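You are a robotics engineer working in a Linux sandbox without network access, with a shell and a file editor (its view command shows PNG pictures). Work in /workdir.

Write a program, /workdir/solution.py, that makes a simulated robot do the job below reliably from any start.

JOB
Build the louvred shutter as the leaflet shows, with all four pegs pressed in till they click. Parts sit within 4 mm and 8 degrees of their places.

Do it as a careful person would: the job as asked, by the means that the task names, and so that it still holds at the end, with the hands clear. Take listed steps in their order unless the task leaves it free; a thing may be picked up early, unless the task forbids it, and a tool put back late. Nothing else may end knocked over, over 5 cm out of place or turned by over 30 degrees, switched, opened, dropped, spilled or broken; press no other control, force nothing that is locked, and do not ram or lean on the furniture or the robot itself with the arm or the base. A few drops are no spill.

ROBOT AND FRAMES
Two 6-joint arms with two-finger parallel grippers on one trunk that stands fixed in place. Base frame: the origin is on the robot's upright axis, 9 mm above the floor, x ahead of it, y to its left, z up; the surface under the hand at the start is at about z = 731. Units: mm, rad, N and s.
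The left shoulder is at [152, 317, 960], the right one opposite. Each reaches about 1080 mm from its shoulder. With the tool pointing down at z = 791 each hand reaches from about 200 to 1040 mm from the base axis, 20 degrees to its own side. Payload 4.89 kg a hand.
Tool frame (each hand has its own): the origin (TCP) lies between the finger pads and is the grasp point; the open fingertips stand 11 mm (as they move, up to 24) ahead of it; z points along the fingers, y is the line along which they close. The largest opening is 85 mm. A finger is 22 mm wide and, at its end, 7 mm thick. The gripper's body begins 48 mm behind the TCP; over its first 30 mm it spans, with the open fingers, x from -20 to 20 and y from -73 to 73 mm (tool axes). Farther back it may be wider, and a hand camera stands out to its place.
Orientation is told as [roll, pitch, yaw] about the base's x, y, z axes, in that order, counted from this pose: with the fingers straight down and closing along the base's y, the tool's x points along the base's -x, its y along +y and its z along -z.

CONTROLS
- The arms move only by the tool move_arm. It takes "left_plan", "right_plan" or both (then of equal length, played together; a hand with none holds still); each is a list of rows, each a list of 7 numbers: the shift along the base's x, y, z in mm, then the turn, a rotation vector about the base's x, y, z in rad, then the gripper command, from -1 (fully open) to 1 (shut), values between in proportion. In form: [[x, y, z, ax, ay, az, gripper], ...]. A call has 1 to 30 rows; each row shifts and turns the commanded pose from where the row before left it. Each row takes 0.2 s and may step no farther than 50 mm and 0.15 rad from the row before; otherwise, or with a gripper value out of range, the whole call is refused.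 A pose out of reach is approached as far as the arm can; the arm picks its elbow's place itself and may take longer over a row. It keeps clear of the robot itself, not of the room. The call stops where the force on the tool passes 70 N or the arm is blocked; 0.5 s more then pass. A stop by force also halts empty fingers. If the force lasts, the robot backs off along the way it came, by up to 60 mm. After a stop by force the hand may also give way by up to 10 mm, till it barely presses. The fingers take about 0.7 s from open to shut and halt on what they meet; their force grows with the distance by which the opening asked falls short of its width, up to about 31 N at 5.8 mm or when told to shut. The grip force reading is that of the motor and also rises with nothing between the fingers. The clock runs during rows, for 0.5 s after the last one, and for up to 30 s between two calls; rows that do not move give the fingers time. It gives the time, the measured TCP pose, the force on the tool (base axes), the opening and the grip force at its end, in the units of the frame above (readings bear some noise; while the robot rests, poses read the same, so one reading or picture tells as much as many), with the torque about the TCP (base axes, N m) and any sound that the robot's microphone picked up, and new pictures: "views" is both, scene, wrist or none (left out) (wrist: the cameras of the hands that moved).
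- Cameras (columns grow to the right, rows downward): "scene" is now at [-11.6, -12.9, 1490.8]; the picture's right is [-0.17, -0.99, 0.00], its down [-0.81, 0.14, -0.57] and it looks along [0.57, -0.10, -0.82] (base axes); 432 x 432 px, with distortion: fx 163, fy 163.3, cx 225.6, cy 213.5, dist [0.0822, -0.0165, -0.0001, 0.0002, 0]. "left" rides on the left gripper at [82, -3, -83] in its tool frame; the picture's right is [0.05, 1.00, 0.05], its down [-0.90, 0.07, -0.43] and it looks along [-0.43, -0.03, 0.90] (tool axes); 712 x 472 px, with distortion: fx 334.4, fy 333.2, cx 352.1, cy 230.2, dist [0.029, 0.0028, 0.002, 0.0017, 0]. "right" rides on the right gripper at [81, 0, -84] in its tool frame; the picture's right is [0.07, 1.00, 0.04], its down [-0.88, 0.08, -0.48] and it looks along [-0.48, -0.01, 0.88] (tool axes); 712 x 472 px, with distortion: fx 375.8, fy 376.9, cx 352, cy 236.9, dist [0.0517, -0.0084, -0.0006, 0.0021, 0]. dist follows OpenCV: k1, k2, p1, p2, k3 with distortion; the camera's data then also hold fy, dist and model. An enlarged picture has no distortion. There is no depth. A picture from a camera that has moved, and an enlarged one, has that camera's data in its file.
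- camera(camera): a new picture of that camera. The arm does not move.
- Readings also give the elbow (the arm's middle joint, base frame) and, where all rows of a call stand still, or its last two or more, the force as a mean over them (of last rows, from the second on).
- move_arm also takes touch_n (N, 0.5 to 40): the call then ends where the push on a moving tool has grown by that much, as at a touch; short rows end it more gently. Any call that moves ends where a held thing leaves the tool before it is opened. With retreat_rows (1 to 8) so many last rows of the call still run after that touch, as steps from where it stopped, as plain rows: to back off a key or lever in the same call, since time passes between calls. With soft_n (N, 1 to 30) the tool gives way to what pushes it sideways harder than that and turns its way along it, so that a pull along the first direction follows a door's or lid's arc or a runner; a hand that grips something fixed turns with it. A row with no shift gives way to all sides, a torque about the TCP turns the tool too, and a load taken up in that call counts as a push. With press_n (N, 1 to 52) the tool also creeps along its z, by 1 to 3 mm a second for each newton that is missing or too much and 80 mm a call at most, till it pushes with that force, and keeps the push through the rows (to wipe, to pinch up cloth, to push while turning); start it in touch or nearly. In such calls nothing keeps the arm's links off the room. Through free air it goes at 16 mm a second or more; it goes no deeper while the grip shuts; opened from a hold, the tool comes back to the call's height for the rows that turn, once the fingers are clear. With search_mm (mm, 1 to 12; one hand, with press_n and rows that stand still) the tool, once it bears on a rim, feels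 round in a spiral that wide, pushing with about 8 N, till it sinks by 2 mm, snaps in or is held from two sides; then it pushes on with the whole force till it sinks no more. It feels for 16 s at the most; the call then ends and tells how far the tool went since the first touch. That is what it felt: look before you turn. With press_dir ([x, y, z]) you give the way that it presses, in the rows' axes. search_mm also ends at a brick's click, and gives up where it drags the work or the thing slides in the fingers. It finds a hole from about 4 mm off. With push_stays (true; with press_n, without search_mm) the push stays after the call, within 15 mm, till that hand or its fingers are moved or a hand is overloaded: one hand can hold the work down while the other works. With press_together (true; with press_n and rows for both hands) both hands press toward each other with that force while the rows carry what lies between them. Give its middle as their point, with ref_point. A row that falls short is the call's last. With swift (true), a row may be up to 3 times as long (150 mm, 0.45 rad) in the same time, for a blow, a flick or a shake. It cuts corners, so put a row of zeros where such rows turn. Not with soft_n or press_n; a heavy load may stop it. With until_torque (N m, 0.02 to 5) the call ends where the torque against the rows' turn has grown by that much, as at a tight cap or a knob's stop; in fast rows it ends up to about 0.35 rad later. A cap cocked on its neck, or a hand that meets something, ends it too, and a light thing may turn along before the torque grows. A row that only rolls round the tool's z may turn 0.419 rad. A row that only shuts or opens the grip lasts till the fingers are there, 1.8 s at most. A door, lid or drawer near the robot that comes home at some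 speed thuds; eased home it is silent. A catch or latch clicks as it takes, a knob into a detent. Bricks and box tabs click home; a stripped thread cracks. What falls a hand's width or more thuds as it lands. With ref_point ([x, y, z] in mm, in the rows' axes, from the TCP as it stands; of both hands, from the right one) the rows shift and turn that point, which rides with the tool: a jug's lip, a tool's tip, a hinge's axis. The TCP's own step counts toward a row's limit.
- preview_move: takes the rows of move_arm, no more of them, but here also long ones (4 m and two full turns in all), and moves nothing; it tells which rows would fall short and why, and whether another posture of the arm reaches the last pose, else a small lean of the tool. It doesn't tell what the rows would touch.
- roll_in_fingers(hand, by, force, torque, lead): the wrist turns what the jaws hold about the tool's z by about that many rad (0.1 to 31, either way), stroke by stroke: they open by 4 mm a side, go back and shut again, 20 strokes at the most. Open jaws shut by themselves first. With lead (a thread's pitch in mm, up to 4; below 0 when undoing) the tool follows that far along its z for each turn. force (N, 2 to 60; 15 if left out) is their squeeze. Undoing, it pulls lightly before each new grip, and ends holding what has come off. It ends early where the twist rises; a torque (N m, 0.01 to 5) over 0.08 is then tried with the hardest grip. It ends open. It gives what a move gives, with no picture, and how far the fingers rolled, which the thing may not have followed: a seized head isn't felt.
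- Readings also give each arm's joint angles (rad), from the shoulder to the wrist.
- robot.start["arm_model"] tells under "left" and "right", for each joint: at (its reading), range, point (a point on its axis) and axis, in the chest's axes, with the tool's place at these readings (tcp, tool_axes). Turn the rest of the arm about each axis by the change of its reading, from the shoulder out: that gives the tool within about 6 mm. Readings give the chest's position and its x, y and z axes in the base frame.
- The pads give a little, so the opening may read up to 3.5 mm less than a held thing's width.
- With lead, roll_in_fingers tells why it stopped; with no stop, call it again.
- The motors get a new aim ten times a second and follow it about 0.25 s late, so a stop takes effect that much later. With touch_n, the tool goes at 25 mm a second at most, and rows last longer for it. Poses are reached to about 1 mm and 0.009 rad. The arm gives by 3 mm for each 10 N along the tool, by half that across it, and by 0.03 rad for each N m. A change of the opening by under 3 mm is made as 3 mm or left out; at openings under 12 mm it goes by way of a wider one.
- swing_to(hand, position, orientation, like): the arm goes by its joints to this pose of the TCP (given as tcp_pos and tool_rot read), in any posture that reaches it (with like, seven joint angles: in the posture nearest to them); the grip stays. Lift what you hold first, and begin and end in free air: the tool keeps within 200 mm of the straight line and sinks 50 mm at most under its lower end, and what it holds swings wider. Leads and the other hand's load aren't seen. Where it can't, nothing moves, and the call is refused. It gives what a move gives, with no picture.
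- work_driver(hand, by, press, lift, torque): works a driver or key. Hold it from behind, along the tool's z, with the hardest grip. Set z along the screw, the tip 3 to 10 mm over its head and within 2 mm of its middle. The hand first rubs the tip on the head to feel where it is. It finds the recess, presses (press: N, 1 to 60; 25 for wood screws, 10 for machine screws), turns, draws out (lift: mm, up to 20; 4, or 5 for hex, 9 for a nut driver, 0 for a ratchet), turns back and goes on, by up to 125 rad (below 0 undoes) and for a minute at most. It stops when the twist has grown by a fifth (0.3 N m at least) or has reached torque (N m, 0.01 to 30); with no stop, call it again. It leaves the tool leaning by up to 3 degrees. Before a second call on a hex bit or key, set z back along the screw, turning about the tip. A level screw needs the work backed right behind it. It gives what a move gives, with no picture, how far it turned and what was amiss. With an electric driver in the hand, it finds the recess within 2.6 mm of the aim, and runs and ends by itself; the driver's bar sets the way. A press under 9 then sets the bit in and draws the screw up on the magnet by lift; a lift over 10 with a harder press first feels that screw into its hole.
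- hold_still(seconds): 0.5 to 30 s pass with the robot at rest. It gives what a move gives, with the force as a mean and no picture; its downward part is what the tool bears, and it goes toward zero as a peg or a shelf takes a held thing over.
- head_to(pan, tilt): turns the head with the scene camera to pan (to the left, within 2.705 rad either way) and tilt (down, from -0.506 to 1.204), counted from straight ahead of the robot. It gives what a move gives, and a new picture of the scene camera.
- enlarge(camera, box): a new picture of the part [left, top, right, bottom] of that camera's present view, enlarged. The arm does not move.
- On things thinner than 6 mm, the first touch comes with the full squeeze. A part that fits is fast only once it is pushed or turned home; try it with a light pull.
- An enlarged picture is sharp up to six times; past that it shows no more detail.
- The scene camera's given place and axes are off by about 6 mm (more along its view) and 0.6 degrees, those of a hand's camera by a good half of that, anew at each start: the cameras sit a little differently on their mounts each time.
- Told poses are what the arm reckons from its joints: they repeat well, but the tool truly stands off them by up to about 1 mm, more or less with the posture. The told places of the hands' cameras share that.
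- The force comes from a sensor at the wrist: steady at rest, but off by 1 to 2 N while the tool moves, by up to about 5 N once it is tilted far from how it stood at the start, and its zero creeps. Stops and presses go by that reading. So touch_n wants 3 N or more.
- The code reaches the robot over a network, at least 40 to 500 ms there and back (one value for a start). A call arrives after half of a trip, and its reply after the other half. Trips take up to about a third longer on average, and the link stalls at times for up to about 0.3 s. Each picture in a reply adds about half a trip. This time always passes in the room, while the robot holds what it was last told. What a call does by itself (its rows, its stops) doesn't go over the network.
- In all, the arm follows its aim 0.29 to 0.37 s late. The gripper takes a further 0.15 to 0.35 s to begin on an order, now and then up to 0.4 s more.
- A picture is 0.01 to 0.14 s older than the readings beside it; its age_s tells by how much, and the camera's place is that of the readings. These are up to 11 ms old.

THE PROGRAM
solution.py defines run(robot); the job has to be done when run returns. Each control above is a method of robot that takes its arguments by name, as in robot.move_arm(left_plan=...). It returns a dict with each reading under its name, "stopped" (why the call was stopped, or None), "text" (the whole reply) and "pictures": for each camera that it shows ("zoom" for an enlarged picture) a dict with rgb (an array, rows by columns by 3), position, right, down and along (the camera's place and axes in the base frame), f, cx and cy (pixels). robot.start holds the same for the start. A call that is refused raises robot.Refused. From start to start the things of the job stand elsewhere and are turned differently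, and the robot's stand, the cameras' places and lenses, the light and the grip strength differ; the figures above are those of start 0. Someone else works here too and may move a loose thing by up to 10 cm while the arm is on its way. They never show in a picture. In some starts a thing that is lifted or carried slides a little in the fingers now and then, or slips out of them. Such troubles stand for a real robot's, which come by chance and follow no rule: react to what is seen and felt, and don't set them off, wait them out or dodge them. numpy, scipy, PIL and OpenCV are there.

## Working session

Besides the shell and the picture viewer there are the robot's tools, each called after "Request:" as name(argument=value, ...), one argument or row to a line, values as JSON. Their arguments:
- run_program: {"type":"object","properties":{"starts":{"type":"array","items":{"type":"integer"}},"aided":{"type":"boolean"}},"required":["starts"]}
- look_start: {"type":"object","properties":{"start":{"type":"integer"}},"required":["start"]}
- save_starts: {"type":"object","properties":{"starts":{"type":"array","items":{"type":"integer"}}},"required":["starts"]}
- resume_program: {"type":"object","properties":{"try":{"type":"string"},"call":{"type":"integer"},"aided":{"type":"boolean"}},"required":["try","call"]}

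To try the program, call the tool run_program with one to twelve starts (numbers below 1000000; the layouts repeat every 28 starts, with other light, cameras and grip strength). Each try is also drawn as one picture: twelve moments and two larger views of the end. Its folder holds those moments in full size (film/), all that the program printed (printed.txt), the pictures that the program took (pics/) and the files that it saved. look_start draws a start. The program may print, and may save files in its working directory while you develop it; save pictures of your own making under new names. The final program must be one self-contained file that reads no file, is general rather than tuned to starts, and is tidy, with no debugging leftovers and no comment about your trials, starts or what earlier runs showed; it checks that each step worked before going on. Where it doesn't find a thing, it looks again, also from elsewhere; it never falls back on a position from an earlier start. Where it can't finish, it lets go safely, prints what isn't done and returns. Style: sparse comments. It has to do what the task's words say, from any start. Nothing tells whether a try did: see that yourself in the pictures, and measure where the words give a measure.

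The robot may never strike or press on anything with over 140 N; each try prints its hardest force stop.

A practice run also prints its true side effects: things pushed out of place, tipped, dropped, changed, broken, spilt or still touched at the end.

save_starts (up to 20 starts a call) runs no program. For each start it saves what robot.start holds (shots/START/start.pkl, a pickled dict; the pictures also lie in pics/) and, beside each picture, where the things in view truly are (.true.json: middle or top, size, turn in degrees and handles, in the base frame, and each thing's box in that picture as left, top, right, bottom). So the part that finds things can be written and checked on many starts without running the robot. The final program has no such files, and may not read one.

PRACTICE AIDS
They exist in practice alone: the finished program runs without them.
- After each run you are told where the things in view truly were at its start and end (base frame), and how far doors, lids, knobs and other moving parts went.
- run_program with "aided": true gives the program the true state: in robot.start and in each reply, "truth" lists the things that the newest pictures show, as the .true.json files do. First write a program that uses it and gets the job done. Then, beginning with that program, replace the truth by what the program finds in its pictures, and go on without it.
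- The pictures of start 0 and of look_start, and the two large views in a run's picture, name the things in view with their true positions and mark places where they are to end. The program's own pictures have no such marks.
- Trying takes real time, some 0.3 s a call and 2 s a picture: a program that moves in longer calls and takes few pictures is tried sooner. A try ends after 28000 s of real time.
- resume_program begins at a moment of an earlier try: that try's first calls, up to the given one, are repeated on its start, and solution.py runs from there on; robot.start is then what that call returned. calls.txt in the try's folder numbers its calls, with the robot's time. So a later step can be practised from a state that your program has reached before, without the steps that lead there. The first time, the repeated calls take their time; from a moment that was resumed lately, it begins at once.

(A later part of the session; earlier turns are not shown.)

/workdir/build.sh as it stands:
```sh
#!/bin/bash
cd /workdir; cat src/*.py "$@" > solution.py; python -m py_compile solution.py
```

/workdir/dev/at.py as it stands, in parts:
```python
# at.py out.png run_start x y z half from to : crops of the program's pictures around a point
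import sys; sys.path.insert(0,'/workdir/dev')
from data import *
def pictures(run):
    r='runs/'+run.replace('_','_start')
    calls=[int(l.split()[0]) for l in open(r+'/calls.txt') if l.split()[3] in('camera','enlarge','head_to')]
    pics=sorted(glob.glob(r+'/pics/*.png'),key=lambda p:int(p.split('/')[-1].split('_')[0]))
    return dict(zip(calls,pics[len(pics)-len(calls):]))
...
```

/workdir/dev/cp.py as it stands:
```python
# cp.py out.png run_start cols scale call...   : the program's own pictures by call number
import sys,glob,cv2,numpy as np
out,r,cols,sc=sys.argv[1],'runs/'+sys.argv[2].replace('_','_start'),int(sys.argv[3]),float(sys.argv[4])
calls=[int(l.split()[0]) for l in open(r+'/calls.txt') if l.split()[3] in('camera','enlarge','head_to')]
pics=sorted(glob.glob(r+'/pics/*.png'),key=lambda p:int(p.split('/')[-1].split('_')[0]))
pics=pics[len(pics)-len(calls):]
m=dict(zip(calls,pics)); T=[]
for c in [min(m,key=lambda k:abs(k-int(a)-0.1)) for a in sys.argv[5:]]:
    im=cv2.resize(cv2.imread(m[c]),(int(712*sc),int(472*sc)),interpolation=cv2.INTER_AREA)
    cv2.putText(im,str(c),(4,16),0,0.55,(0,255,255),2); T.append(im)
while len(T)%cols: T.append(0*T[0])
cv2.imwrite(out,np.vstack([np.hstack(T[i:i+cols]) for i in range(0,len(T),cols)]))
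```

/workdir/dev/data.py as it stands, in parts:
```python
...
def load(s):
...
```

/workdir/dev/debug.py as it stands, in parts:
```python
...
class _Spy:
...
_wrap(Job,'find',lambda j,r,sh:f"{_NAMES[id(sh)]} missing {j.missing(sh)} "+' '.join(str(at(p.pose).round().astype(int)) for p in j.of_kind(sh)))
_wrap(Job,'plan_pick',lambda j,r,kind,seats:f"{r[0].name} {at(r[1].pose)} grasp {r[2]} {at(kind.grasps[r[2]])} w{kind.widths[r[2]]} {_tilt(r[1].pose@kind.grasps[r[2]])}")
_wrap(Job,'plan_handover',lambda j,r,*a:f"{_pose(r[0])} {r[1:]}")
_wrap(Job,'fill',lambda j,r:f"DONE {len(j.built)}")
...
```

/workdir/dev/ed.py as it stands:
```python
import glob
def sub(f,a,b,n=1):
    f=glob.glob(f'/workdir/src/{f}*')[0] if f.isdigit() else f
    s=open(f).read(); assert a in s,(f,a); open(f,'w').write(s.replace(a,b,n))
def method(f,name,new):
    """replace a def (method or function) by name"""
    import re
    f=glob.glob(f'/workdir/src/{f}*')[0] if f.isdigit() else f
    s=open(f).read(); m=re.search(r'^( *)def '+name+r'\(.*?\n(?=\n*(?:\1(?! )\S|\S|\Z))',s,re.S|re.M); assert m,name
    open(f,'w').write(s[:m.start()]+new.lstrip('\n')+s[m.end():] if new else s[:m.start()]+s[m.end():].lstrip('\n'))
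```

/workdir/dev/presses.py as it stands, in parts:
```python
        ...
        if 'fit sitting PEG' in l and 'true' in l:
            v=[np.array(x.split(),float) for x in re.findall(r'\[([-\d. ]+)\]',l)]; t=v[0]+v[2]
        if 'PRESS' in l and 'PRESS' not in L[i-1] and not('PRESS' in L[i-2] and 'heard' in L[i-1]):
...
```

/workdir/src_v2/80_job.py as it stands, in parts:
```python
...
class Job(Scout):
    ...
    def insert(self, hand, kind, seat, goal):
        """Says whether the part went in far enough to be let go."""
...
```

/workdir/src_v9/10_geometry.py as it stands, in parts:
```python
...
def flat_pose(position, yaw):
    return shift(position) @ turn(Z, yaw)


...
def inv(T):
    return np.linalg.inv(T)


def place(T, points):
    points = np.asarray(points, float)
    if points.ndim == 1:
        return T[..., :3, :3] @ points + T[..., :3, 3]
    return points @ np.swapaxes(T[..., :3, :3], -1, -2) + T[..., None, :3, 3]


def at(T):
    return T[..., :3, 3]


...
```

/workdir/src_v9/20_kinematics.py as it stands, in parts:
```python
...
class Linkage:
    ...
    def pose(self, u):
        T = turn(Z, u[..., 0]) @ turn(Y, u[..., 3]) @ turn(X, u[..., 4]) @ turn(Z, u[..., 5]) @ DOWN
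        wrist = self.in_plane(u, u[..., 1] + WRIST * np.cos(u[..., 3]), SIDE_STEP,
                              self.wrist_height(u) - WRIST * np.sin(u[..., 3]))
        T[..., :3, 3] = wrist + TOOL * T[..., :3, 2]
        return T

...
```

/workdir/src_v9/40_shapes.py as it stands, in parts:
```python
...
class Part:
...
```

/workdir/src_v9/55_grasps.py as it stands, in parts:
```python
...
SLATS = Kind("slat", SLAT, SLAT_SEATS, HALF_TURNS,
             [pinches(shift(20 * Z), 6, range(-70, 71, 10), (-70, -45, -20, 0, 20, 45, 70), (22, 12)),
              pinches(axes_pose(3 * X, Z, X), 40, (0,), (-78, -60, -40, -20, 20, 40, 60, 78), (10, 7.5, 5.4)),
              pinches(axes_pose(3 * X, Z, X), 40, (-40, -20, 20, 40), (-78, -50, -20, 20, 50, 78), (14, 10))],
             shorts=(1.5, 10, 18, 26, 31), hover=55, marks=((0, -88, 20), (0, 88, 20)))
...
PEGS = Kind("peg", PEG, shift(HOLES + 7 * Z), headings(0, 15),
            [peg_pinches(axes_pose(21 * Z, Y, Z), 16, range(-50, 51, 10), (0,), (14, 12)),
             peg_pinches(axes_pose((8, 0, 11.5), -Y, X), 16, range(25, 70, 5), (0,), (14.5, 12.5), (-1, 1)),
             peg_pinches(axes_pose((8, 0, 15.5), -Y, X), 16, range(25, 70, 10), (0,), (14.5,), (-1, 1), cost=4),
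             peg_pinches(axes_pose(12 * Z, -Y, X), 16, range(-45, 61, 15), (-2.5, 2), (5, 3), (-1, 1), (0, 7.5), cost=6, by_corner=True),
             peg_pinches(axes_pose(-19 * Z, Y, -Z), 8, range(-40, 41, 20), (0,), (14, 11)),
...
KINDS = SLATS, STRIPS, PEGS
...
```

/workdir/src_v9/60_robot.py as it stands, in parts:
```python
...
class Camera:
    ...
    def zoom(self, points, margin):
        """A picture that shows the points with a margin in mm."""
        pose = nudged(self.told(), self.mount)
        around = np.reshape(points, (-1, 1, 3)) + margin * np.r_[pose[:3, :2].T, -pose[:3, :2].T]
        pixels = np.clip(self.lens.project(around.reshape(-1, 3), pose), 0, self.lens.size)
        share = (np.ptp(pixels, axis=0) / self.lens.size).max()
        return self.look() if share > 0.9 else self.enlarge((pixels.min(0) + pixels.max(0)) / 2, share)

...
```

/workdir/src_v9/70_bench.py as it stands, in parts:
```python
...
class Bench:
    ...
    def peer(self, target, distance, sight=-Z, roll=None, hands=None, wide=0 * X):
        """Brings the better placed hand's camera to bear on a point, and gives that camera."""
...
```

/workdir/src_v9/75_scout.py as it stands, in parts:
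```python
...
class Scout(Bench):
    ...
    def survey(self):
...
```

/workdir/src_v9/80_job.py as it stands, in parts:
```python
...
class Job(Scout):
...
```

View /workdir/v/b.png

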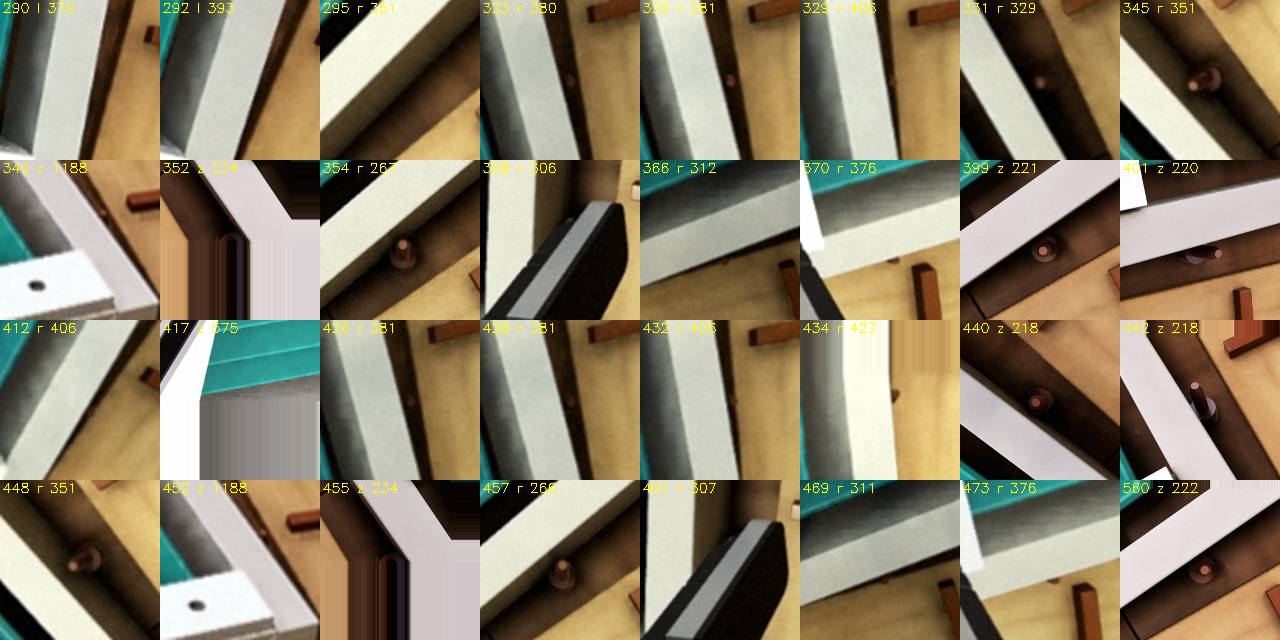

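```bash
cd /workdir; python dev/tm.py 036_2058 560 1150 | tr ' ' '\n' | awk '/^[CE]/{if(n>=5) printf "%s(%d) ", $0, n; n=0; next}{n++}'; echo; sed -n 470,600p src/80_job.py; sed -n '/def peer/,/^    def [a-z_]*(self.*peer_end/p' src/70_bench.py | head -40; sed -n 1,14p dev/debug.py | cut -c1-200; tail -12 dev/debug.py | cut -c1-200
```

```text
C586(7) C595(6) E608(7) E615(5) C628(7) C638(7) C660(7) C670(7) C681(6) 
            self.view_frame()

    def recheck_slats(self):
        """Makes sure that no slat has left its slot."""
        (view,), frame = self.view_frame()
        for slat in list(self.built):
            points = place(frame @ slat.pose, np.outer(range(-60, 61, 5), Y))
            points = points[view.sees(points)]
            if len(points) > 10 and teal(view.sample(view.project(points))).mean() < 0.2:
                self.built.remove(slat)

    def recheck_strip(self, hole):
        """Notes how the strip over a hole lies now. It may have swung about its one peg or, with none, have left its place."""
        seat, pivot = STRIPS.seats[int(hole[1] > 0)], shift(hole * (-1, 1, 1))
        strip, *pegs = [part for part in self.built if abs(part.pose[1, 3] - hole[1]) < 30]
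        views, frame = self.view_frame(hole[0] / 2)
        guesses = [strip.pose, *(pivot @ turn(Z, np.linspace(-0.1, 0.1, 9)) @ inv(pivot) @ seat), *(seat @ shift((-6 * Y, 6 * Y)))]
        pose, support = best_fit(views, LAID_STRIP, frame @ guesses, ON_RAIL, 4, self.boxes(strip), 0.85)
        if support > max(0.6, bare_rail(views, frame @ seat) - 0.08) and (abs(STRIPS.offsets(frame @ seat, pose)) < (3.5, 20, 3)).all():
            strip.pose = inv(frame) @ pose
        elif not pegs and not self.laden():
            self.built.remove(strip)
            raise Setback("the strip has left its place")

    def next_seats(self):
        kind = next(kind for kind in KINDS if self.open_seats(kind))
        return kind, self.open_seats(kind)

    def take_stock(self):
        """Looks at how things stand after a setback. Gives the pose of a part that already is in the next seat, or None."""
        self.regroup()
        if self.laden():
            return None
        kind, (seat, *_) = self.next_seats()
        self.forget(kind.shape)
        pose = self.sitting(kind, seat)
        if pose is not None and self.setbacks % 2 == 0 and kind.offsets(seat, pose)[:, 2].max() > 8:
            self.loose.append(Part(kind.shape, self.frame.pose @ pose))
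            return None
        return pose

    def fill(self):
        """Gets a part into the next open seat."""
        if len(self.built) == len(SLATS.seats) and not self.setbacks:
            self.recheck_slats()
        pose = self.take_stock() if self.setbacks else None
        kind, seats = self.next_seats()
        if pose is None:
            if kind is PEGS and not self.laden():
                self.recheck_strip(at(seats[0]))
            if len(seats) == len(kind.seats) and not self.setbacks:
                self.forget(kind.shape)
            if not self.laden() and self.missing(kind.shape) > 0:
                self.find(kind.shape)
            self.bring(kind, seats)
            pose = self.sitting(kind, seats[0])
        if pose is None:
            raise Setback(f"the {kind.name} does not sit in its place")
        if kind is SLATS and kind.offsets(seats[0], pose)[:, 2].max() > 3.5:
            self.push_on(pose, seats[0])
            raise Setback("the slat sticks in its slot")
        if kind is PEGS:
            self.press(pose)
        self.built.append(Part(kind.shape, pose if kind is STRIPS else seats[0]))
        self.grips = []

    def persist(self, step, *args):
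        for self.setbacks in range(12):
            try:
                return step(*args)
            except (Setback, self.robot.Refused, np.linalg.LinAlgError) as setback:
                reason = str(setback)
        raise GiveUp(reason)

    def withdraw(self):
        """Sets down whatever is still held and takes the hands away."""
        for hand in self.hands:
            hand.back_out()
            if hand.load:
                top = hand.pose
                hand.feel(shift((self.table - hand.pose[2, 3]) * Z) @ top)
                hand.way_out = at(top) - at(hand.pose)
                hand.release(10)
                hand.back_out()
        for hand in self.hands:
            self.park(hand)

    def put_back(self):
        for part, moved in self.hauled.items():
            if length(moved) > 10:
                self.regroup()
                self.haul(part, -moved)

    def assemble(self):
        self.persist(self.survey)
        for _ in range(20):
            if any(map(self.open_seats, KINDS)):
                self.persist(self.fill)
        self.persist(self.put_back)


def run(robot):
    job = Job(robot)
    try:
        job.assemble()
    except GiveUp as reason:
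        print(f"Stopped: {reason}.")
    for kind in KINDS:
        if job.open_seats(kind):
            print(f"Not done: {len(job.open_seats(kind))} of the {len(kind.seats)} {kind.name}s.")
    try:
        job.persist(job.withdraw)
    except GiveUp as reason:
        print(f"The hands are not clear: {reason}.")
    def peer(self, target, distance, sight=-Z, roll=None, hands=None, wide=0 * X):
        """Brings the better placed hand's camera to bear on a point, and gives that camera."""
        options = [(*self.viewpoint(hand, target, distance, sight, roll, wide), hand) for hand in hands or self.laden() or self.hands]
        cost, pose, hand = min(options, key=lambda o: o[0] + length(at(o[1]) - at(o[2].pose)) / 3000)
        if np.isinf(cost):
            raise OutOfSight("no view of the place")
        self.go(hand, pose)
        return hand.camera

    def overview(self):
        """Enlarged scene pictures of the table's width."""
        for hand in self.hands:
            if not hand.load:
                self.park(hand)
        lens = self.scene.lens
        return [self.scene.enlarge(lens.centre + lens.focal * (x, 0), 0.5 * lens.focal[0] / lens.size[0])
                for x in (-0.63, -0.21, 0.21, 0.63)]




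import time as _time, pickle as _pickle, traceback as _tb, sys as _sys
np.set_printoptions(precision=1,suppress=True,linewidth=220)
_f=open('log.txt','w'); _t0=_time.time(); _S=dict(n=0,clock=0,job=None,pic=0,truth=None,depth=0)
def LOG(*a): print(f"[{_S['n']} {_S['clock']:.0f}s r{_time.time()-_t0:.0f}]",*a,file=_f,flush=True)
_NAMES={id(v):k for k,v in list(globals().items()) if isinstance(v,(Solid,Turned))}
def _pose(T): return f"{at(T)} r{np.degrees(Rotation.from_matrix(T[:3,:3]).as_rotvec())}"
class _Spy:
    def __init__(s,r): s._r=r; s.start=r.start; s.Refused=r.Refused
    def __getattr__(s,name):
        f=getattr(s._r,name)
        def call(**k):
            rep=f(**k); _S['n']+=1; _S['clock']=rep.get('clock',_S['clock'])
    _S['Refused']=robot.Refused
    try: _run(_Spy(robot))
    except Exception: LOG(_tb.format_exc()); print('EXC',_tb.format_exc()[-150:])
    LOG('end')
def _refine(j,r,hand,views,pose,play,wobble):
    if play>1: _note('check_hold',views,hand.load,pose,hand.pose@r[0],r[1],j.boxes())
_wrap(Job,'refine_hold',_refine)
def _board(j,r,views,shape,near,*a):
    if not r: return f'{_NAMES[id(shape)]} NOT FOUND'
_wrap(Job,'find_board',_board)
_wrap(Job,'push_on',lambda j,r,*a:'')
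_wrap(Job,'drag',lambda j,r,k,p:f"{r} to {at(p.pose)}")
```

```bash
cd /workdir && python dev/tm.py 036_2058 655 700; cat dev/xpress.py | head -30 | cut -c1-220; sed -n 33,121p src/75_scout.py; sed -n '/def viewpoint/,/def peer/p' src/70_bench.py
```

```text
1.2 1.5 2.2 1.6 5.8 C660 3.6 E662 5.3 2.4 4.0 4.0 2.0 1.7 5.9 C670 5.1 E672 2.4 E674 2.4 2.8 2.0 2.2 8.1 5.0 C681 2.0 C683 3.0 E685 3.1 C687 3.2 C689 5.0 E691 3.0 E693 3.5 E695 4.0 E697 4.8 E699 6.0
import numpy as np
np.set_printoptions(precision=1,suppress=True,linewidth=200)
def run(robot):
    s=robot.start
    h=min(('left','right'),key=lambda h:s[h+'_tcp_pos'][2])
    def truth():
        T=robot.camera(camera='scene')['truth']+robot.camera(camera=h)['truth']
        f=[t for t in T if t['name'].endswith('frame')][0]
        p=min((t for t in T if t['name'].endswith('peg')),key=lambda t:np.linalg.norm(np.subtract(t['centre'],s[h+'_tcp_pos'])))
        st=min((t for t in T if t['name'].endswith('strip')),key=lambda t:np.linalg.norm(np.subtract(t['centre'],s[h+'_tcp_pos'])))
        return f,st,p
    print([(t['centre'],t['tilt'],t['yaw']) for t in truth()])
    print(h,s[h+'_tcp_pos'],s[h+'_tool_rot'],s[h+'_contact_force'])
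    def mv(tag,rows,**k):
        r=robot.move_arm(**{h+'_plan':[list(map(float,x))+[0,0,0,1] for x in rows]},**k)
        print(tag,r[h+'_tcp_pos'],r[h+'_contact_force'],r.get('heard'),r['stopped'],[(t['centre'],t['tilt']) for t in truth()])
        return r
    print(s['stopped'],s[h+'_opening'])
    mv('lower',[(0,0,-3)]*2,touch_n=5)
    r=mv('search',[(0,0,0)]*3,press_n=12,press_dir=[0,0,-1],search_mm=4)
    print(r['text'][-500:])
    def spot_frame(self, views):
        hits = sweep(views, FRAME, headings(self.table, 4, 180), self.middle(45), (260, 600), 7, 1200, 60)
        guesses = [pose @ turn(Z, a) for _, pose in hits[:2] for a in (0, np.pi)]
        return best_fit(views, FRAME, guesses, (15, 15, 10, 0.01, 0.01, 0.05), 12)

    def find_frame(self):
        """Turns the head till the frame shows."""
        for swing, tilt in ((0, 0.76), (0.4, 0.7), (-0.4, 0.7), (0, 0.95), (0, 0.55)):
            self.bearing = self.robot.start["head pan, tilt"][0] + swing
            self.scene.lens = View(self.robot.head_to(pan=self.bearing, tilt=tilt)["pictures"]["scene"])
            views = self.overview()
            pose, support = self.spot_frame(views)
            if support > 0.45:
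                self.frame = Part(FRAME, pose)
                for linkage in (hand.linkage for hand in self.hands):
                    linkage.outmost = max(linkage.outmost, SECTOR + linkage.side * heading(at(pose)))
                return
        raise Setback("the frame was not found")

    def find_leaflet(self):
        behind = at(self.frame.pose) + (230, 0, 130)
        views = [self.scene.zoom(behind, 450)]
        hits = sweep(views, LEAFLET, headings(self.frame.pose[2, 3], 4, 100), behind, 250, 10, 100, 60)
        pose, support = best_fit(views, LEAFLET, [p for _, p in hits[:3]], (20, 20, 2, FIXED, 0.01, 0.06), 20, self.frame.boxes())
        if support > 0.2:
            self.fixtures[LEAFLET] = Part(LEAFLET, pose)

    def calibrate(self, hand):
        """Learns how the hand's camera truly sits, from views of the frame."""
        sightings, pose = [], flat_pose(at(self.frame.pose), heading(self.frame.pose[:3, 0]))
        for sight, roll in (((0, -0.3, -1), 1.6), ((0.2, 0, -1), 0), ((0.6, 0.3, -1), 0.3), ((0, 0.3, -1), -1.6), ((0.5, 0, -1), -2.7)):
            views = [self.peer(place(pose, RAIL_TOP * Z), 300, sight, roll, [hand]).look()]
            guesses = [p for rise in (-16, 0, 16)
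                       for _, p in sweep(views, FRAME, headings(pose[2, 3] + rise, 1.5, 6, heading(pose[:3, 0])),
                                         place(pose, (44 + rise) * Z), 50, 4)[:1]]
            found, support = best_fit(views, FRAME, guesses, (10, 10, 15, 0.01, 0.01, 0.03), 10)
            if support > 0.5:
                sightings.append((views[0], found))
        if len(sightings) < 3:
            raise Setback("the frame did not show in the hand's camera")
        pose, mount, support = adjust_mount(sightings, pose, (30, 30, 30, FIXED, FIXED, 0.05), (3, 3, 6, 0.008, 0.008, 0.008))
        if support < 0.2:
            raise Setback("the views of the frame disagree")
        self.frame.pose, self.table, hand.camera.mount = pose, pose[2, 3], mount

    def survey(self):
        self.find_frame()
        self.find_leaflet()
        for hand in self.hands:
            self.calibrate(hand)
        views = self.overview()
        seen, support = self.spot_frame(views)
        if support < 0.4 or length(at(seen) - at(self.frame.pose)) > 60:
            raise Setback("the cameras disagree about the frame")
        self.scene.mount = adjust_mount([(v, seen) for v in views], self.frame.pose, np.full(6, FIXED), (6, 6, 12, 0.012, 0.012, 0.012))[1]
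        for view in views:
            view.pose = nudged(view.told, self.scene.mount)
        self.find_leaflet()
        self.spot_strips(views)

    def fit_frame(self, views, guess, play, covered=()):
        others = self.boxes(self.frame, *self.built) + [box for hand in self.hands for box in hand.carried()] + list(covered)
        return fit(views, dressed(self.built), guess, (play, play, 1, 0.002, 0.002, play / 150), 2 * play, others)

    def view_frame(self, spot=0, distance=290, sight=-Z, hands=None):
        """Looks down on the frame, which may have been moved. Gives the views and the frame's pose in them."""
        thought, whole = self.frame.pose, not self.open_seats(SLATS)
        view = self.peer(place(thought, (spot, 0, 70)), distance, thought[:3, :3] @ sight, None, hands, whole * thought[:3, 0]).look()
        covered = [STRIP.boxes[0].moved(thought @ seat) for seat in self.open_seats(STRIPS) if whole]
        shape, (pose, support) = dressed(self.built), self.fit_frame([view], thought, 3, covered)
        if support < 0.8:
            hits = sweep([view], shape, headings(self.table, 3, 150, heading(thought[:3, 0])), self.above(at(thought), 45), 130, 5)
            guesses = [hit @ shift(x * X) for _, hit in hits[:2] for x in (0, -30, 30, -60, 60)]
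            moved = [self.fit_frame([view], guess, 3, covered) for guess in guesses]
            pose, support = ranked([view], shape, [(pose, support), *(pair for pair in moved if pair[1] > support + 0.06)])[0]
        if support < 0.45:
            raise Setback("the frame is not where it was")
        self.frame.pose = flat_pose(self.above(at(pose), 0), heading(pose[:3, 0]))
        return [view], pose

    def check_frame(self, views):
        """The frame's pose as a laden hand's views have it. They show little of it, so they only refine what is known."""
        pose, support = self.fit_frame(views, self.frame.pose, 1.5)
        if support > 0.52 and length(at(pose) - at(self.frame.pose)) < 3:
            return pose
        if not self.setbacks or 0 < support < 0.4 - 0.1 * self.setbacks:
            raise Setback("the frame does not show where it was")
        return self.frame.pose

    def viewpoint(self, hand, target, distance, sight, roll, wide):
        """The cost and pose of a look at a point along about a line of sight, with a direction along the picture's width."""
        linkage, bracket = hand.linkage, hand.camera.bracket
        staying = self.other(hand).bulk() if self.other(hand).load else []
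        angles = grid(np.arange(-0.9, 0.7, 0.15), np.arange(-0.9, 1.0, 0.15), np.arange(-2.8, 2.9, 0.4))
        poses, ray = self.attitudes(hand, target, angles), bracket[:3, :3] @ unit((0, -0.15, 1))
        poses[:, :3, 3] = target - place(poses, at(bracket) + distance * ray)
        costs = length(poses[:, :3, :3] @ ray - unit(sight)) + 0.05 * length(angles[:, :2])
        costs += 0.05 * abs(angles[:, 2] - linkage.posture(hand.pose)[5]) if roll is None else 0.4 * abs(angles[:, 2] - roll)
        costs += 0.5 * length(np.cross(poses[:, :3, 1], wide))
        screens = [box for box in self.boxes() + staying if box.distance(target) > 0]
        costs = self.varied(costs + 0.2) + 0.5 * hidden(at(poses @ bracket), target, screens)
        costs[linkage.spare_reach(poses) < 3] = np.inf
        for best in np.array_split(np.argsort(costs), 8):
            free = hand.gap(poses[best], hand.opening if hand.load else WIDEST, self.obstacles() + staying, True) > 25
            for k in best[free][:24:6]:
                if np.isinf(costs[k]) or not staying or self.way_to(hand, poses[k])[0] > -5:
                    return costs[k], poses[k]
        return np.inf, hand.pose

    def peer(self, target, distance, sight=-Z, roll=None, hands=None, wide=0 * X):
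```

```bash
cd /workdir && python dev/cp.py v/a.png 036_2058 4 0.45 560 562 670 672 674 681 685 689 691 693 695 697
```

```text
(no output)
```

View /workdir/v/a.png

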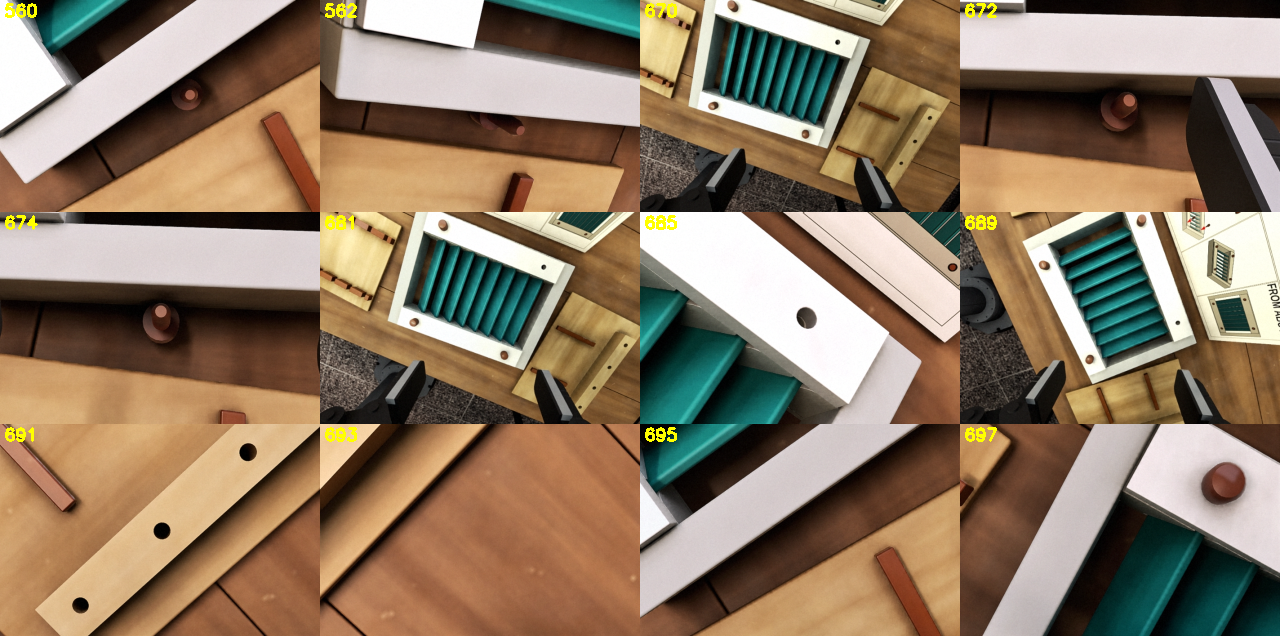

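```bash
cd /workdir && export OMP_NUM_THREADS=1 OPENBLAS_NUM_THREADS=1; python - <<'E'
import sys; sys.path.insert(0,'dev')
from at import *
P=pictures('036_2058'); F=flat_pose(np.array([886.,-41,738]),np.radians(-73))
up=(F@SLATS.seats[0])[:3,2]; out=[]
for c,f in P.items():
    if c<680: continue
    d=json.load(open(f[:-4]+'.json')); e=np.array(d['position']); a=np.array(d['along'])
    hit=e+a*(760-e[2])/a[2]; L=place(inv(F),hit)
    if c in (689,): print(c,hit,L)
    if abs(L[0])<170 and abs(L[1])<130 and -a@up>.93: out.append((c,f.split('_')[-1][0],round(float(-a@up),2),L[:2].round().tolist()))
print(out[:30])
E
python dev/cp.py v/a.png 036_2058 2 0.95 670 681 689 687
```

```text
689 [885.25 -93.19 760.  ] [ 49.69 -15.97  22.  ]
[]
```

View /workdir/v/a.png

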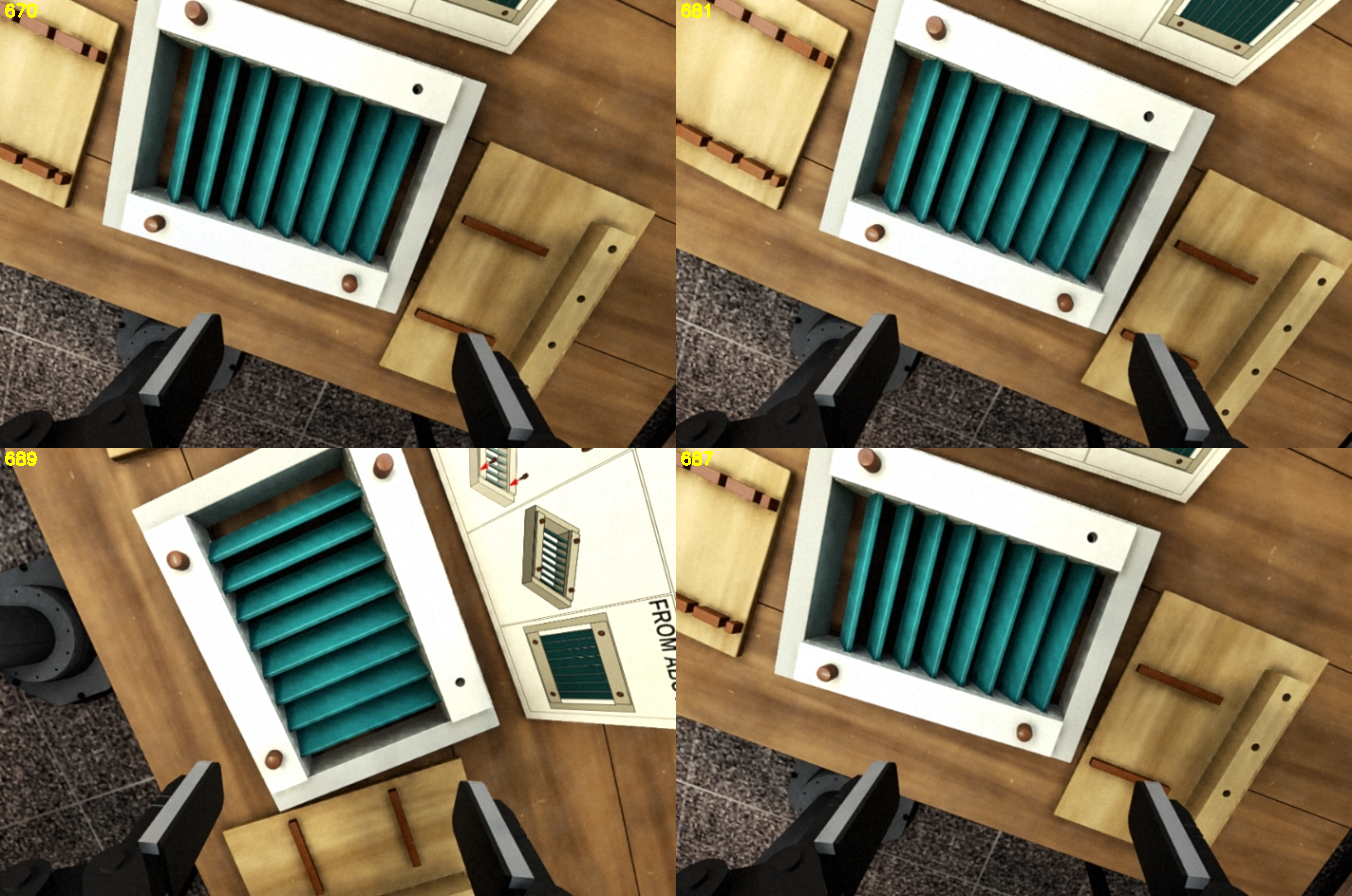

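```bash
cd /workdir && export OMP_NUM_THREADS=1 OPENBLAS_NUM_THREADS=1; python dev/slips.py 016 017 018 023 024 027 034 035 | grep -o "^[0-9]* [0-9]*\|peg([^)]*)" | grep -B1 peg | grep -v '^--' | tr '\n' ' '; echo; ls -d runs/0{16,17,18,23,24,27,34,35}_* | wc -l; sed -n '/def way_to/,/def attitudes/p' src/70_bench.py; sed -n '/def play/,/def feel/p' src/60_robot.py; sed -n 4,17p src/75_scout.py
cat > dev/xlook.py <<'E'
def run(robot):
    _S['Refused']=robot.Refused
    j=Job(_Spy(robot)); _S['job']=j
    j.survey()
    j.built=[Part(k.shape,s) for k in KINDS for s in k.seats][:13]
    up=SLATS.seats[0][:3,2]
    for x in (90,30,-30,-90):
        c=j.peer(place(j.frame.pose,(x,0,10)),260,-j.frame.pose[:3,:3]@up); v=c.zoom(place(j.frame.pose,(x,0,10)),100)
        print([place(inv(j.frame.pose),np.array(t['centre'])) for t in _S['truth'] if t['name'].endswith('peg')])
E
./build.sh dev/debug.py dev/xlook.py
```

```text
85
    def way_to(self, hand, target):
        """The room to spare on the lowest free way to a pose, and the poses along it."""
        linkage = hand.linkage
        boxes = self.obstacles() + self.other(hand).bulk()
        ends = linkage.posture(np.array([hand.pose, target]))
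        routes = []
        for height, farthest in ((0, 2000), (130, 2000), (200, 2000), (200, 620), (300, 620), (240, 500), (380, 500)):
            lifted = np.maximum(ends, np.r_[-9, 0, self.table + height, -9, -9, -9])
            drawn_in = np.minimum(lifted, np.r_[9, farthest, 2000, 9, 9, 9])
            poses = linkage.route([ends[0], lifted[0], *drawn_in, lifted[1], ends[1]])
            from_ends = np.minimum(length(at(poses) - at(hand.pose)), length(at(poses) - at(target)))
            gaps = hand.gap(poses, max(hand.opening, hand.asked), boxes, True)
            excess = (gaps - np.minimum(0.2 * from_ends, 25)).min()
            if linkage.spare_reach(poses[1:], max(STEEPEST, *linkage.raised(ends)) + 0.05, 0.1).min() > -8:
                routes.append((excess, poses))
                if excess > min(gaps[0] - 2, gaps[-1] - 2, 5):
                    break
        return max(routes, key=lambda r: r[0], default=(-np.inf, None))

    def travel(self, hand, target, rest=1):
        hand.swing_in()
        excess, poses = self.way_to(hand, target)
        if excess < -12:
            raise Setback("no free way for the arm")
        reply = hand.play(paced(poses, 30 if hand.load else 45), rest)
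        if "forearm" in (reply["stopped"] or ""):
            hand.linkage.outmost -= 0.15
        if reply["stopped"] or length(at(hand.pose) - at(target)) > 6:
            raise Setback(reply["stopped"] or "the arm fell short")

    def park(self, hand):
        linkage = hand.linkage
        home = linkage.pose(np.array((linkage.side * (linkage.outmost - 0.05), 500, self.table + 210, 0, 0, 0)))
        if length(at(home) - at(hand.pose)) > 40:
            self.travel(hand, home, 0)

    def go(self, hand, target, opening=WIDEST):
        if not self.other(hand).load:
            self.park(self.other(hand))
        hand.asked = 0 if hand.load else opening
        self.travel(hand, target)

    def attitudes(self, hand, point, angles):
    def play(self, poses, rest=0, **options):
        """Moves through the poses, one row each, and gives the last reply."""
        poses = np.concatenate([self.pose[None], poses])
        poses = np.concatenate([poses, np.repeat(poses[-1:], rest, 0)])
        rows = np.c_[(*step_between(poses[:-1], poses[1:]), np.full(len(poses) - 1, 1 - 2 * self.asked / WIDEST))].round(6)
        for first in range(0, len(rows), 30):
            reply = self.robot.move_arm(**{self.name + "_plan": rows[first:first + 30].tolist()}, **options)
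            self.read(reply)
            self.clicked |= "snap" in str(reply.get("heard"))
            if self.load and (self.opening < self.width - 4.5 or "left the tool" in (reply["stopped"] or "")):
                self.load, self.lost_at = None, at(self.pose)
                raise Setback("a part slipped from the fingers")
            if reply["stopped"]:
                break
        return reply

    def line(self, target, pace=30, rest=0, **options):
        move, rotation = step_between(self.pose, target)
        move, rotation = move.round(), rotation * (length(rotation) > 0.006)  # the arm takes no finer steps
        count = int(max(length(move), 250 * length(rotation)) / pace) + 1
        share = np.arange(1, count + 1)[:, None] / count
        return self.play(stepped(self.pose, share * move, share * rotation), rest, **options)

    def feel(self, target, force=4):
    def above(self, point, height):
        return np.r_[point[:2], self.table + height]

    def middle(self, height):
        return self.above((830, 830 * np.sin(self.bearing)), height)

    def over_frame(self, points):
        return (abs(place(inv(self.frame.pose), points)[..., :2]) < (160, 120)).all(-1)

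    def inland(self, point):
        """How far a point lies within the area that must be table, since things stand all round it."""
        outline = cv2.convexHull(np.concatenate([box.corners() for box in self.boxes()])[:, :2].astype(np.float32))
        return cv2.pointPolygonTest(outline, point[:2].tolist(), True)
```

Request:
resume_program(
  try="036_start2058",
  call=689,
  aided=true,
)

```text
start 2058: the program crashed; ended at 1588 s after 0 calls; force stops 0; side effects: none; picture: runs/037_start2058/film.png
truly, at the start (base frame, mm): white shutter frame middle [886.0, -42.0, 761.0], turned -72.0 degrees; teal slat middle [755.0, 416.0, 768.0], turned 99.0 degrees; teal slat middle [760.0, 380.0, 768.0], turned 99.0 degrees; teal slat middle [766.0, 345.0, 768.0], turned 99.0 degrees; teal slat middle [771.0, 309.0, 768.0], turned 99.0 degrees; teal slat middle [777.0, 274.0, 768.0], turned 99.0 degrees; teal slat middle [783.0, 238.0, 768.0], turned 99.0 degrees; teal slat middle [788.0, 203.0, 768.0], turned 99.0 degrees; teal slat middle [794.0, 167.0, 768.0], turned 99.0 degrees; white cover strip middle [892.0, -247.0, 762.0], turned -163.0 degrees; white cover strip middle [900.0, -329.0, 762.0], turned -167.0 degrees; wooden peg middle [981.0, -458.0, 746.0], turned -158.0 degrees; wooden peg middle [885.0, -397.0, 769.0], turned 125.0 degrees; wooden peg middle [944.0, -384.0, 769.0], turned 155.0 degrees; wooden peg middle [1077.0, -248.0, 746.0], turned 61.0 degrees; peg board middle [902.0, -337.0, 756.0], turned -77.0 degrees
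truly, at the end (base frame, mm): white shutter frame middle [886.0, -41.0, 761.0], turned -73.0 degrees; teal slat middle [863.0, 31.0, 760.0], turned -73.0 degrees; teal slat middle [854.0, 60.0, 760.0], turned 107.0 degrees; teal slat middle [916.0, -141.0, 760.0], turned 107.0 degrees; teal slat middle [907.0, -112.0, 760.0], turned 107.0 degrees; teal slat middle [872.0, 2.0, 760.0], turned 107.0 degrees; teal slat middle [898.0, -84.0, 760.0], turned 107.0 degrees; teal slat middle [890.0, -55.0, 760.0], turned 107.0 degrees; teal slat middle [881.0, -27.0, 760.0], turned 107.0 degrees; white cover strip middle [978.0, -13.0, 786.0], turned -73.0 degrees; white cover strip middle [794.0, -70.0, 786.0], turned -73.0 degrees; wooden peg middle [948.0, 83.0, 788.0], turned -160.0 degrees; wooden peg middle [824.0, -165.0, 787.0], turned 128.0 degrees; wooden peg middle [906.0, -22.0, 746.0], turned 93.0 degrees; wooden peg middle [765.0, 26.0, 787.0], turned 147.0 degrees; folded red t-shirt middle [622.0, 682.0, 769.0], turned -76.0 degrees
Traceback (most recent call last):
  File "solution.py", line 2167, in run
    j=Job(_Spy(robot)); _S['job']=j
  File "solution.py", line 2126, in g
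    try: r=f(self,*a,**k)
           ~^^^^^^^^^^^^^
  File "solution.py", line 1062, in __init__
    self.hands += [Hand(robot, "left", 1, self.hands), Hand(robot, "right", -1, self.hands)]
                   ~~~~^^^^^^^^^^^^^^^^^^^^^^^^^^^^^^
  File "solution.py", line 958, in __init__
    self.camera = Camera(robot, name, hands, self)
                  ~~~~~~^^^^^^^^^^^^^^^^^^^^^^^^^^
  File "solution.py", line 917, in __init__
    self.lens = View(robot.start["pictures"][name])
                     ~~~~~~~~~~~~~~~~~~~~~~~^^^^^^
KeyError: 'left'
```

```bash
cd /workdir && ./build.sh && cmp solution.py final_v9.py && echo restored; cat dev/slips.py | cut -c1-220; for r in 016 017 018 023 024 027 034 035; do python dev/slips.py $r 2>&1 | grep -i "peg\|Error" | cut -c1-200; done
```

```text
restored
import glob,re,sys
for d in sorted(sum((glob.glob(f'runs/{p}_*') for p in sys.argv[1:]),[])):
    try: L=open(d+'/log.txt').read().split('\n')
    except: continue
    done=0; out=[]
    for i,l in enumerate(L):
        if 'fill DONE' in l: done=int(l.split()[-1])
        if ' jaws ' in l and ' 0 -> ' in l: g=l; gi=i
        if 'slipped from' in l:
            n,t=re.match(r'\[(\d+) (\d+)s',l).groups(); gn,gt=re.match(r'\[(\d+) (\d+)s',g).groups()
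            p=[x for x in L[gi:i] if 'left the tool' in x]; row=re.search(r'row (\d+)',p[0]).group(1) if p else '-'
            th=sum(x.count('thud') for x in L[max(gi,i-3):i+3])
            out.append(f"{'slat' if done<8 else 'strip' if done<10 else 'PEG'}(w{g.split('-> ')[1].split()[0]} +{int(n)-int(gn)}c +{int(t)-int(gt)}s row{row} thud{th})")
    if out: print(d[5:8],d[14:],' '.join(out))
017 65 PEG(w15.1 +10c +23s row2 thud0)
018 318 slat(w6.0 +3c +4s row6 thud1) slat(w6.0 +1c +2s row6 thud0) PEG(w16.0 +3c +4s row6 thud0)
023 337 slat(w6.1 +3c +5s row7 thud0) strip(w40.0 +1c +2s row6 thud0) strip(w40.0 +1c +2s row6 thud0) strip(w40.0 +3c +9s row22 thud0) PEG(w7.5 +5c +28s row13 thud1)
023 394 PEG(w15.6 +18c +33s row- thud0)
023 402 slat(w6.0 +1c +2s row6 thud0) PEG(w7.7 +2c +14s row30 thud1)
023 410 PEG(w15.6 +3c +5s row10 thud0) PEG(w15.6 +3c +5s row10 thud3) PEG(w0.0 +4c +11s row- thud0)
024 402 slat(w6.0 +1c +2s row6 thud0) slat(w6.0 +1c +2s row- thud0) slat(w6.0 +1c +2s row6 thud0) strip(w40.0 +1c +2s row6 thud0) PEG(w7.7 +2c +9s row8 thud0) PEG(w15.6 +1c +1s row6 thud0)
027 431 PEG(w16.0 +3c +4s row7 thud0)
```

```bash
cd /workdir && export OMP_NUM_THREADS=1 OPENBLAS_NUM_THREADS=1; cat > dev/hstat.py <<'E'
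# hstat.py RUNS : peg handovers, in the frame's axes
import sys; sys.path.insert(0,'/workdir/dev')
from data import *
import re
np.set_printoptions(precision=0)
for d in sorted(sum((glob.glob(f'runs/{p}_*') for p in sys.argv[1:]),[])):
    done=0; out=[]
    fs=sorted(glob.glob(d+'/f*_recheck_strip.pkl'))
    if not fs: continue
    F=[P for n,P in pickle.load(open(fs[0],'rb'))['parts'] if n=='FRAME'][0]
    for l in open(d+'/log.txt'):
        if 'fill DONE' in l: done=int(l.split()[-1])
        v=lambda:place(inv(F),np.array(re.findall(r'\[([-\d. ]+)\]',l)[0].split(),float))
        if 'plan_pick' in l and 'SETBACK' not in l: p=v()
        if 'plan_handover' in l and done>=10 and 'SETBACK' not in l: out.append(f"{p[:2]}>{v()}>{at(PEGS.seats[done-10])[:2]}".replace('.',''))
    if out: print(d[5:8],int(d[14:])%28,' '.join(out))
E
python dev/hstat.py 024 027 034 035; grep -n "HANDOVER" src/*.py | head -3; grep -n "^PEGS" -A12 src/55_grasps.py | cut -c1-170
```

```text
024 1 [448  -6]>[ 201 -148   90]>[100  96] [448  -6]>[ 201 -148   90]>[100  96] [448  -6]>[ 201 -148   90]>[100  96] [448  -6]>[ 201 -148   90]>[100  96]
024 3 [342 189]>[157  18  90]>[100  96]
024 10 [456 137]>[-300   -3   90]>[-100   96]
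024 17 [-429   34]>[-214  104   90]>[-100  -96]
024 24 [196 122]>[-211   19   90]>[-100   96]
027 6 [ 72 179]>[-259   54   90]>[-100   96]
027 11 [-334 -233]>[165  81  90]>[100 -96]
027 21 [449  66]>[-269  -53   90]>[-100   96]
034 14 [426 -36]>[-311  -14   90]>[-100   96]
034 17 [-432   40]>[-216  108   90]>[-100  -96]
034 21 [449  74]>[-269  -55   90]>[-100   96]
035 24 [195 123]>[-210   18   90]>[-100   96]
035 1 [447  -7]>[ 200 -149   90]>[100  96]
035 3 [338 189]>[154  18  90]>[100  96]
035 6 [ 73 179]>[-260   57   90]>[-100   96]
src/55_grasps.py:84:HANDOVER = 25
src/80_job.py:51:        costs = HANDOVER * (1 if self.reaches(self.other(hand), kind, seat) else 2) + 4.0 * crowding + 7 * fitting
68:PEGS = Kind("peg", PEG, shift(HOLES + 7 * Z), headings(0, 15),
69-            [peg_pinches(axes_pose(21 * Z, Y, Z), 16, range(-50, 51, 10), (0,), (14, 12)),
70-             peg_pinches(axes_pose((8, 0, 11.5), -Y, X), 16, range(25, 70, 5), (0,), (14.5, 12.5), (-1, 1)),
71-             peg_pinches(axes_pose((8, 0, 15.5), -Y, X), 16, range(25, 70, 10), (0,), (14.5,), (-1, 1), cost=4),
72-             peg_pinches(axes_pose(12 * Z, -Y, X), 16, range(-45, 61, 15), (-2.5, 2), (5, 3), (-1, 1), (0, 7.5), cost=6, by_corner=True),
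73-             peg_pinches(axes_pose(-19 * Z, Y, -Z), 8, range(-40, 41, 20), (0,), (14, 11)),
74-             peg_pinches(axes_pose(-12 * Z, -Y, X), 8, range(-60, 16, 15), (0, 5), (4.5, 3), (-1, 1), (0, 7.5), cost=4, by_corner=True),
75-             peg_pinches(axes_pose((4, 0, -12), -Y, X), 8, range(-48, 25, 8), (0,), (10.5, 8.5), (-1, 1)),
76-             pinches(axes_pose(8 * X, Z, X), PEG_LENGTH, (0,), (-6, -3, 0, 3, 6), (14.5, 12, 10), cost=12)],
77-            shorts=(6, 12, 15), hover=31, marks=((0, 0, -19), (0, 0, 19)))
78-KINDS = SLATS, STRIPS, PEGS
79-PRESS_TILTS = np.radians(np.arange(-50, 51, 10))
80-PRESSES = turn(Y, PRESS_TILTS) @ DOWN @ shift(np.outer(10.5 * np.sign(PRESS_TILTS), X) - fingertip(0) * Z)
```

```bash
cd /workdir && export OMP_NUM_THREADS=1 OPENBLAS_NUM_THREADS=1; cat > dev/sk.py <<'E'
# sk.py run_start... : compact skeleton of a plain run (digits = number of moves in a row)
import sys,itertools
for r in sys.argv[1:]:
    L=[l.split() for l in open('runs/'+r.replace('_','_start')+'/calls.txt')]; s=''; last=0
    for k,g in itertools.groupby(L,key=lambda l:l[3]):
        g=list(g); n=int(g[0][0])
        if n//50>last: last=n//50; s+=f' [{n}]'
        s+=(str(len(g)) if len(g)>1 else '') if k=='move_arm' else k[0]*len(g)
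    print(r,s)
E
python dev/sk.py 036_2051 036_2053 036_2055 036_2057 036_2059
```

```text
036_2051 h2eeeee2ccccc2ccccceeeeeeeeeccc4 [51]cc5c3ccc4cc5c3ccc4cc5 [101]c3ccc4cc5c3ccc4cc5c3cc [150]c4cc5c3ccc4cc5c3ccc4c [200]c5c3c3ceeeecccccc4cc8cc [250]c4cc8ccceeeeeeeeee4eec [300]e7ce7c2ee4eece7ce6c [350]ee4eece7ce6cee4eece7 [400]ce6
036_2053 h2eeeee2ccccc2ccccceeeeeeeeeccc4 [51]cc5c3ccc5cceeeecccc4cc5 [101]c3ccc4cc5c3ccc4cc5c3cc [150]c4cc5c3ccc4c2cc2eeeeccccc [200]cccc4cc5c3ccc5cc2eeeecccc [250]ccccc4cc2c5c3ccc7cc2eeee [300]cccccccccc8cceeeeccccccc [350]c5cc2eeeecccccccccc6cc5c [400]3c5c3cceeeecccc2cc4c3c9 [452]ccc4c3c9ccceeeeeeeeee [500]4eece7ce7c2ee4eece7c [550]e6cee4eece7ce6c2ee4e2 [600]ece7ce7c2c8
036_2055 h2eeeee2ccccc2ccccceeeeeeeeeccc4 [51]c2c5c3ccc4c2c5c3ccc4c2c5 [104]c3ccc4cc5c3ccc5cceeeec [150]ccc4c2cceeeeccccccccc4cc5 [200]cc4ccc4cc5c3ccc5cceeeecc [250]ccccccccc4cc5c3ccc4cc5 [301]c3cceeeecccc3cc4c3c8c2cc [350]4cc8ccceeeeeeeeeeeeeee4 [401]eece7ce7cee4eece7ce6 [453]cee7ee5e3ece7ce7c2e [500]e4eece7ce7
036_2057 h2eeeee2ccccc2ccccceeeeeeeeeccc4 [51]cc5c3ccc4cc5c3ccc5cceeee [102]cccc4cc5c3c2cc4c3c5c3 [150]c2cc4c2cceeeecc2cc4c3c5c3c [200]cc4cc5c3ccc4cc5c3ccc4c [250]3c5c3cceeeecccccc4cc8c [300]cc8cceeeecccc4c2c8ccce [350]eeeeeeeeee2eeec2eeee4eece7 [401]ce6cee4e2ccecceeeeeeeee4 [453]ecece7ce7c2ee4e2ece7 [500]ce8c2c8ccecceeee6ee5 [553]e2c2ece7ce7c2c8
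036_2059 h2eeeee2ccccc2ccccceeeeeeeeeccc4 [51]cc5c4c2cc4cc2c5c3ccc4c [100]c2c5c3ccc4cc2c5c3ccc4cc2 [151]c5c3ccc4cc2c5c3cc8cc [200]eeeecc2cc4cc5c3cc8cceeeec [250]ccc4cc2c5c3c2ceeeecccccc5 [301]c2c8ccc4cc8ccceeeeee [350]eeeeee2ee4e2ece7ce6cee4e [400]ece7ce7c3ee4eece8ce7 [455]c2ee10ee4e2ece7ce7 [501]cc10
```

```bash
cd /workdir && python - <<'E'
import sys; sys.path.insert(0,'dev')
from ed import *
sub('80','''                reason = str(setback)
''','''                reason = str(setback)
                print(f"Setback: {reason}.")
''')
E
./build.sh && cp -r src src_v10 && cp solution.py final_v10.py && diff final_v9.py solution.py
```

```text
2035a2036
>                 print(f"Setback: {reason}.")
```

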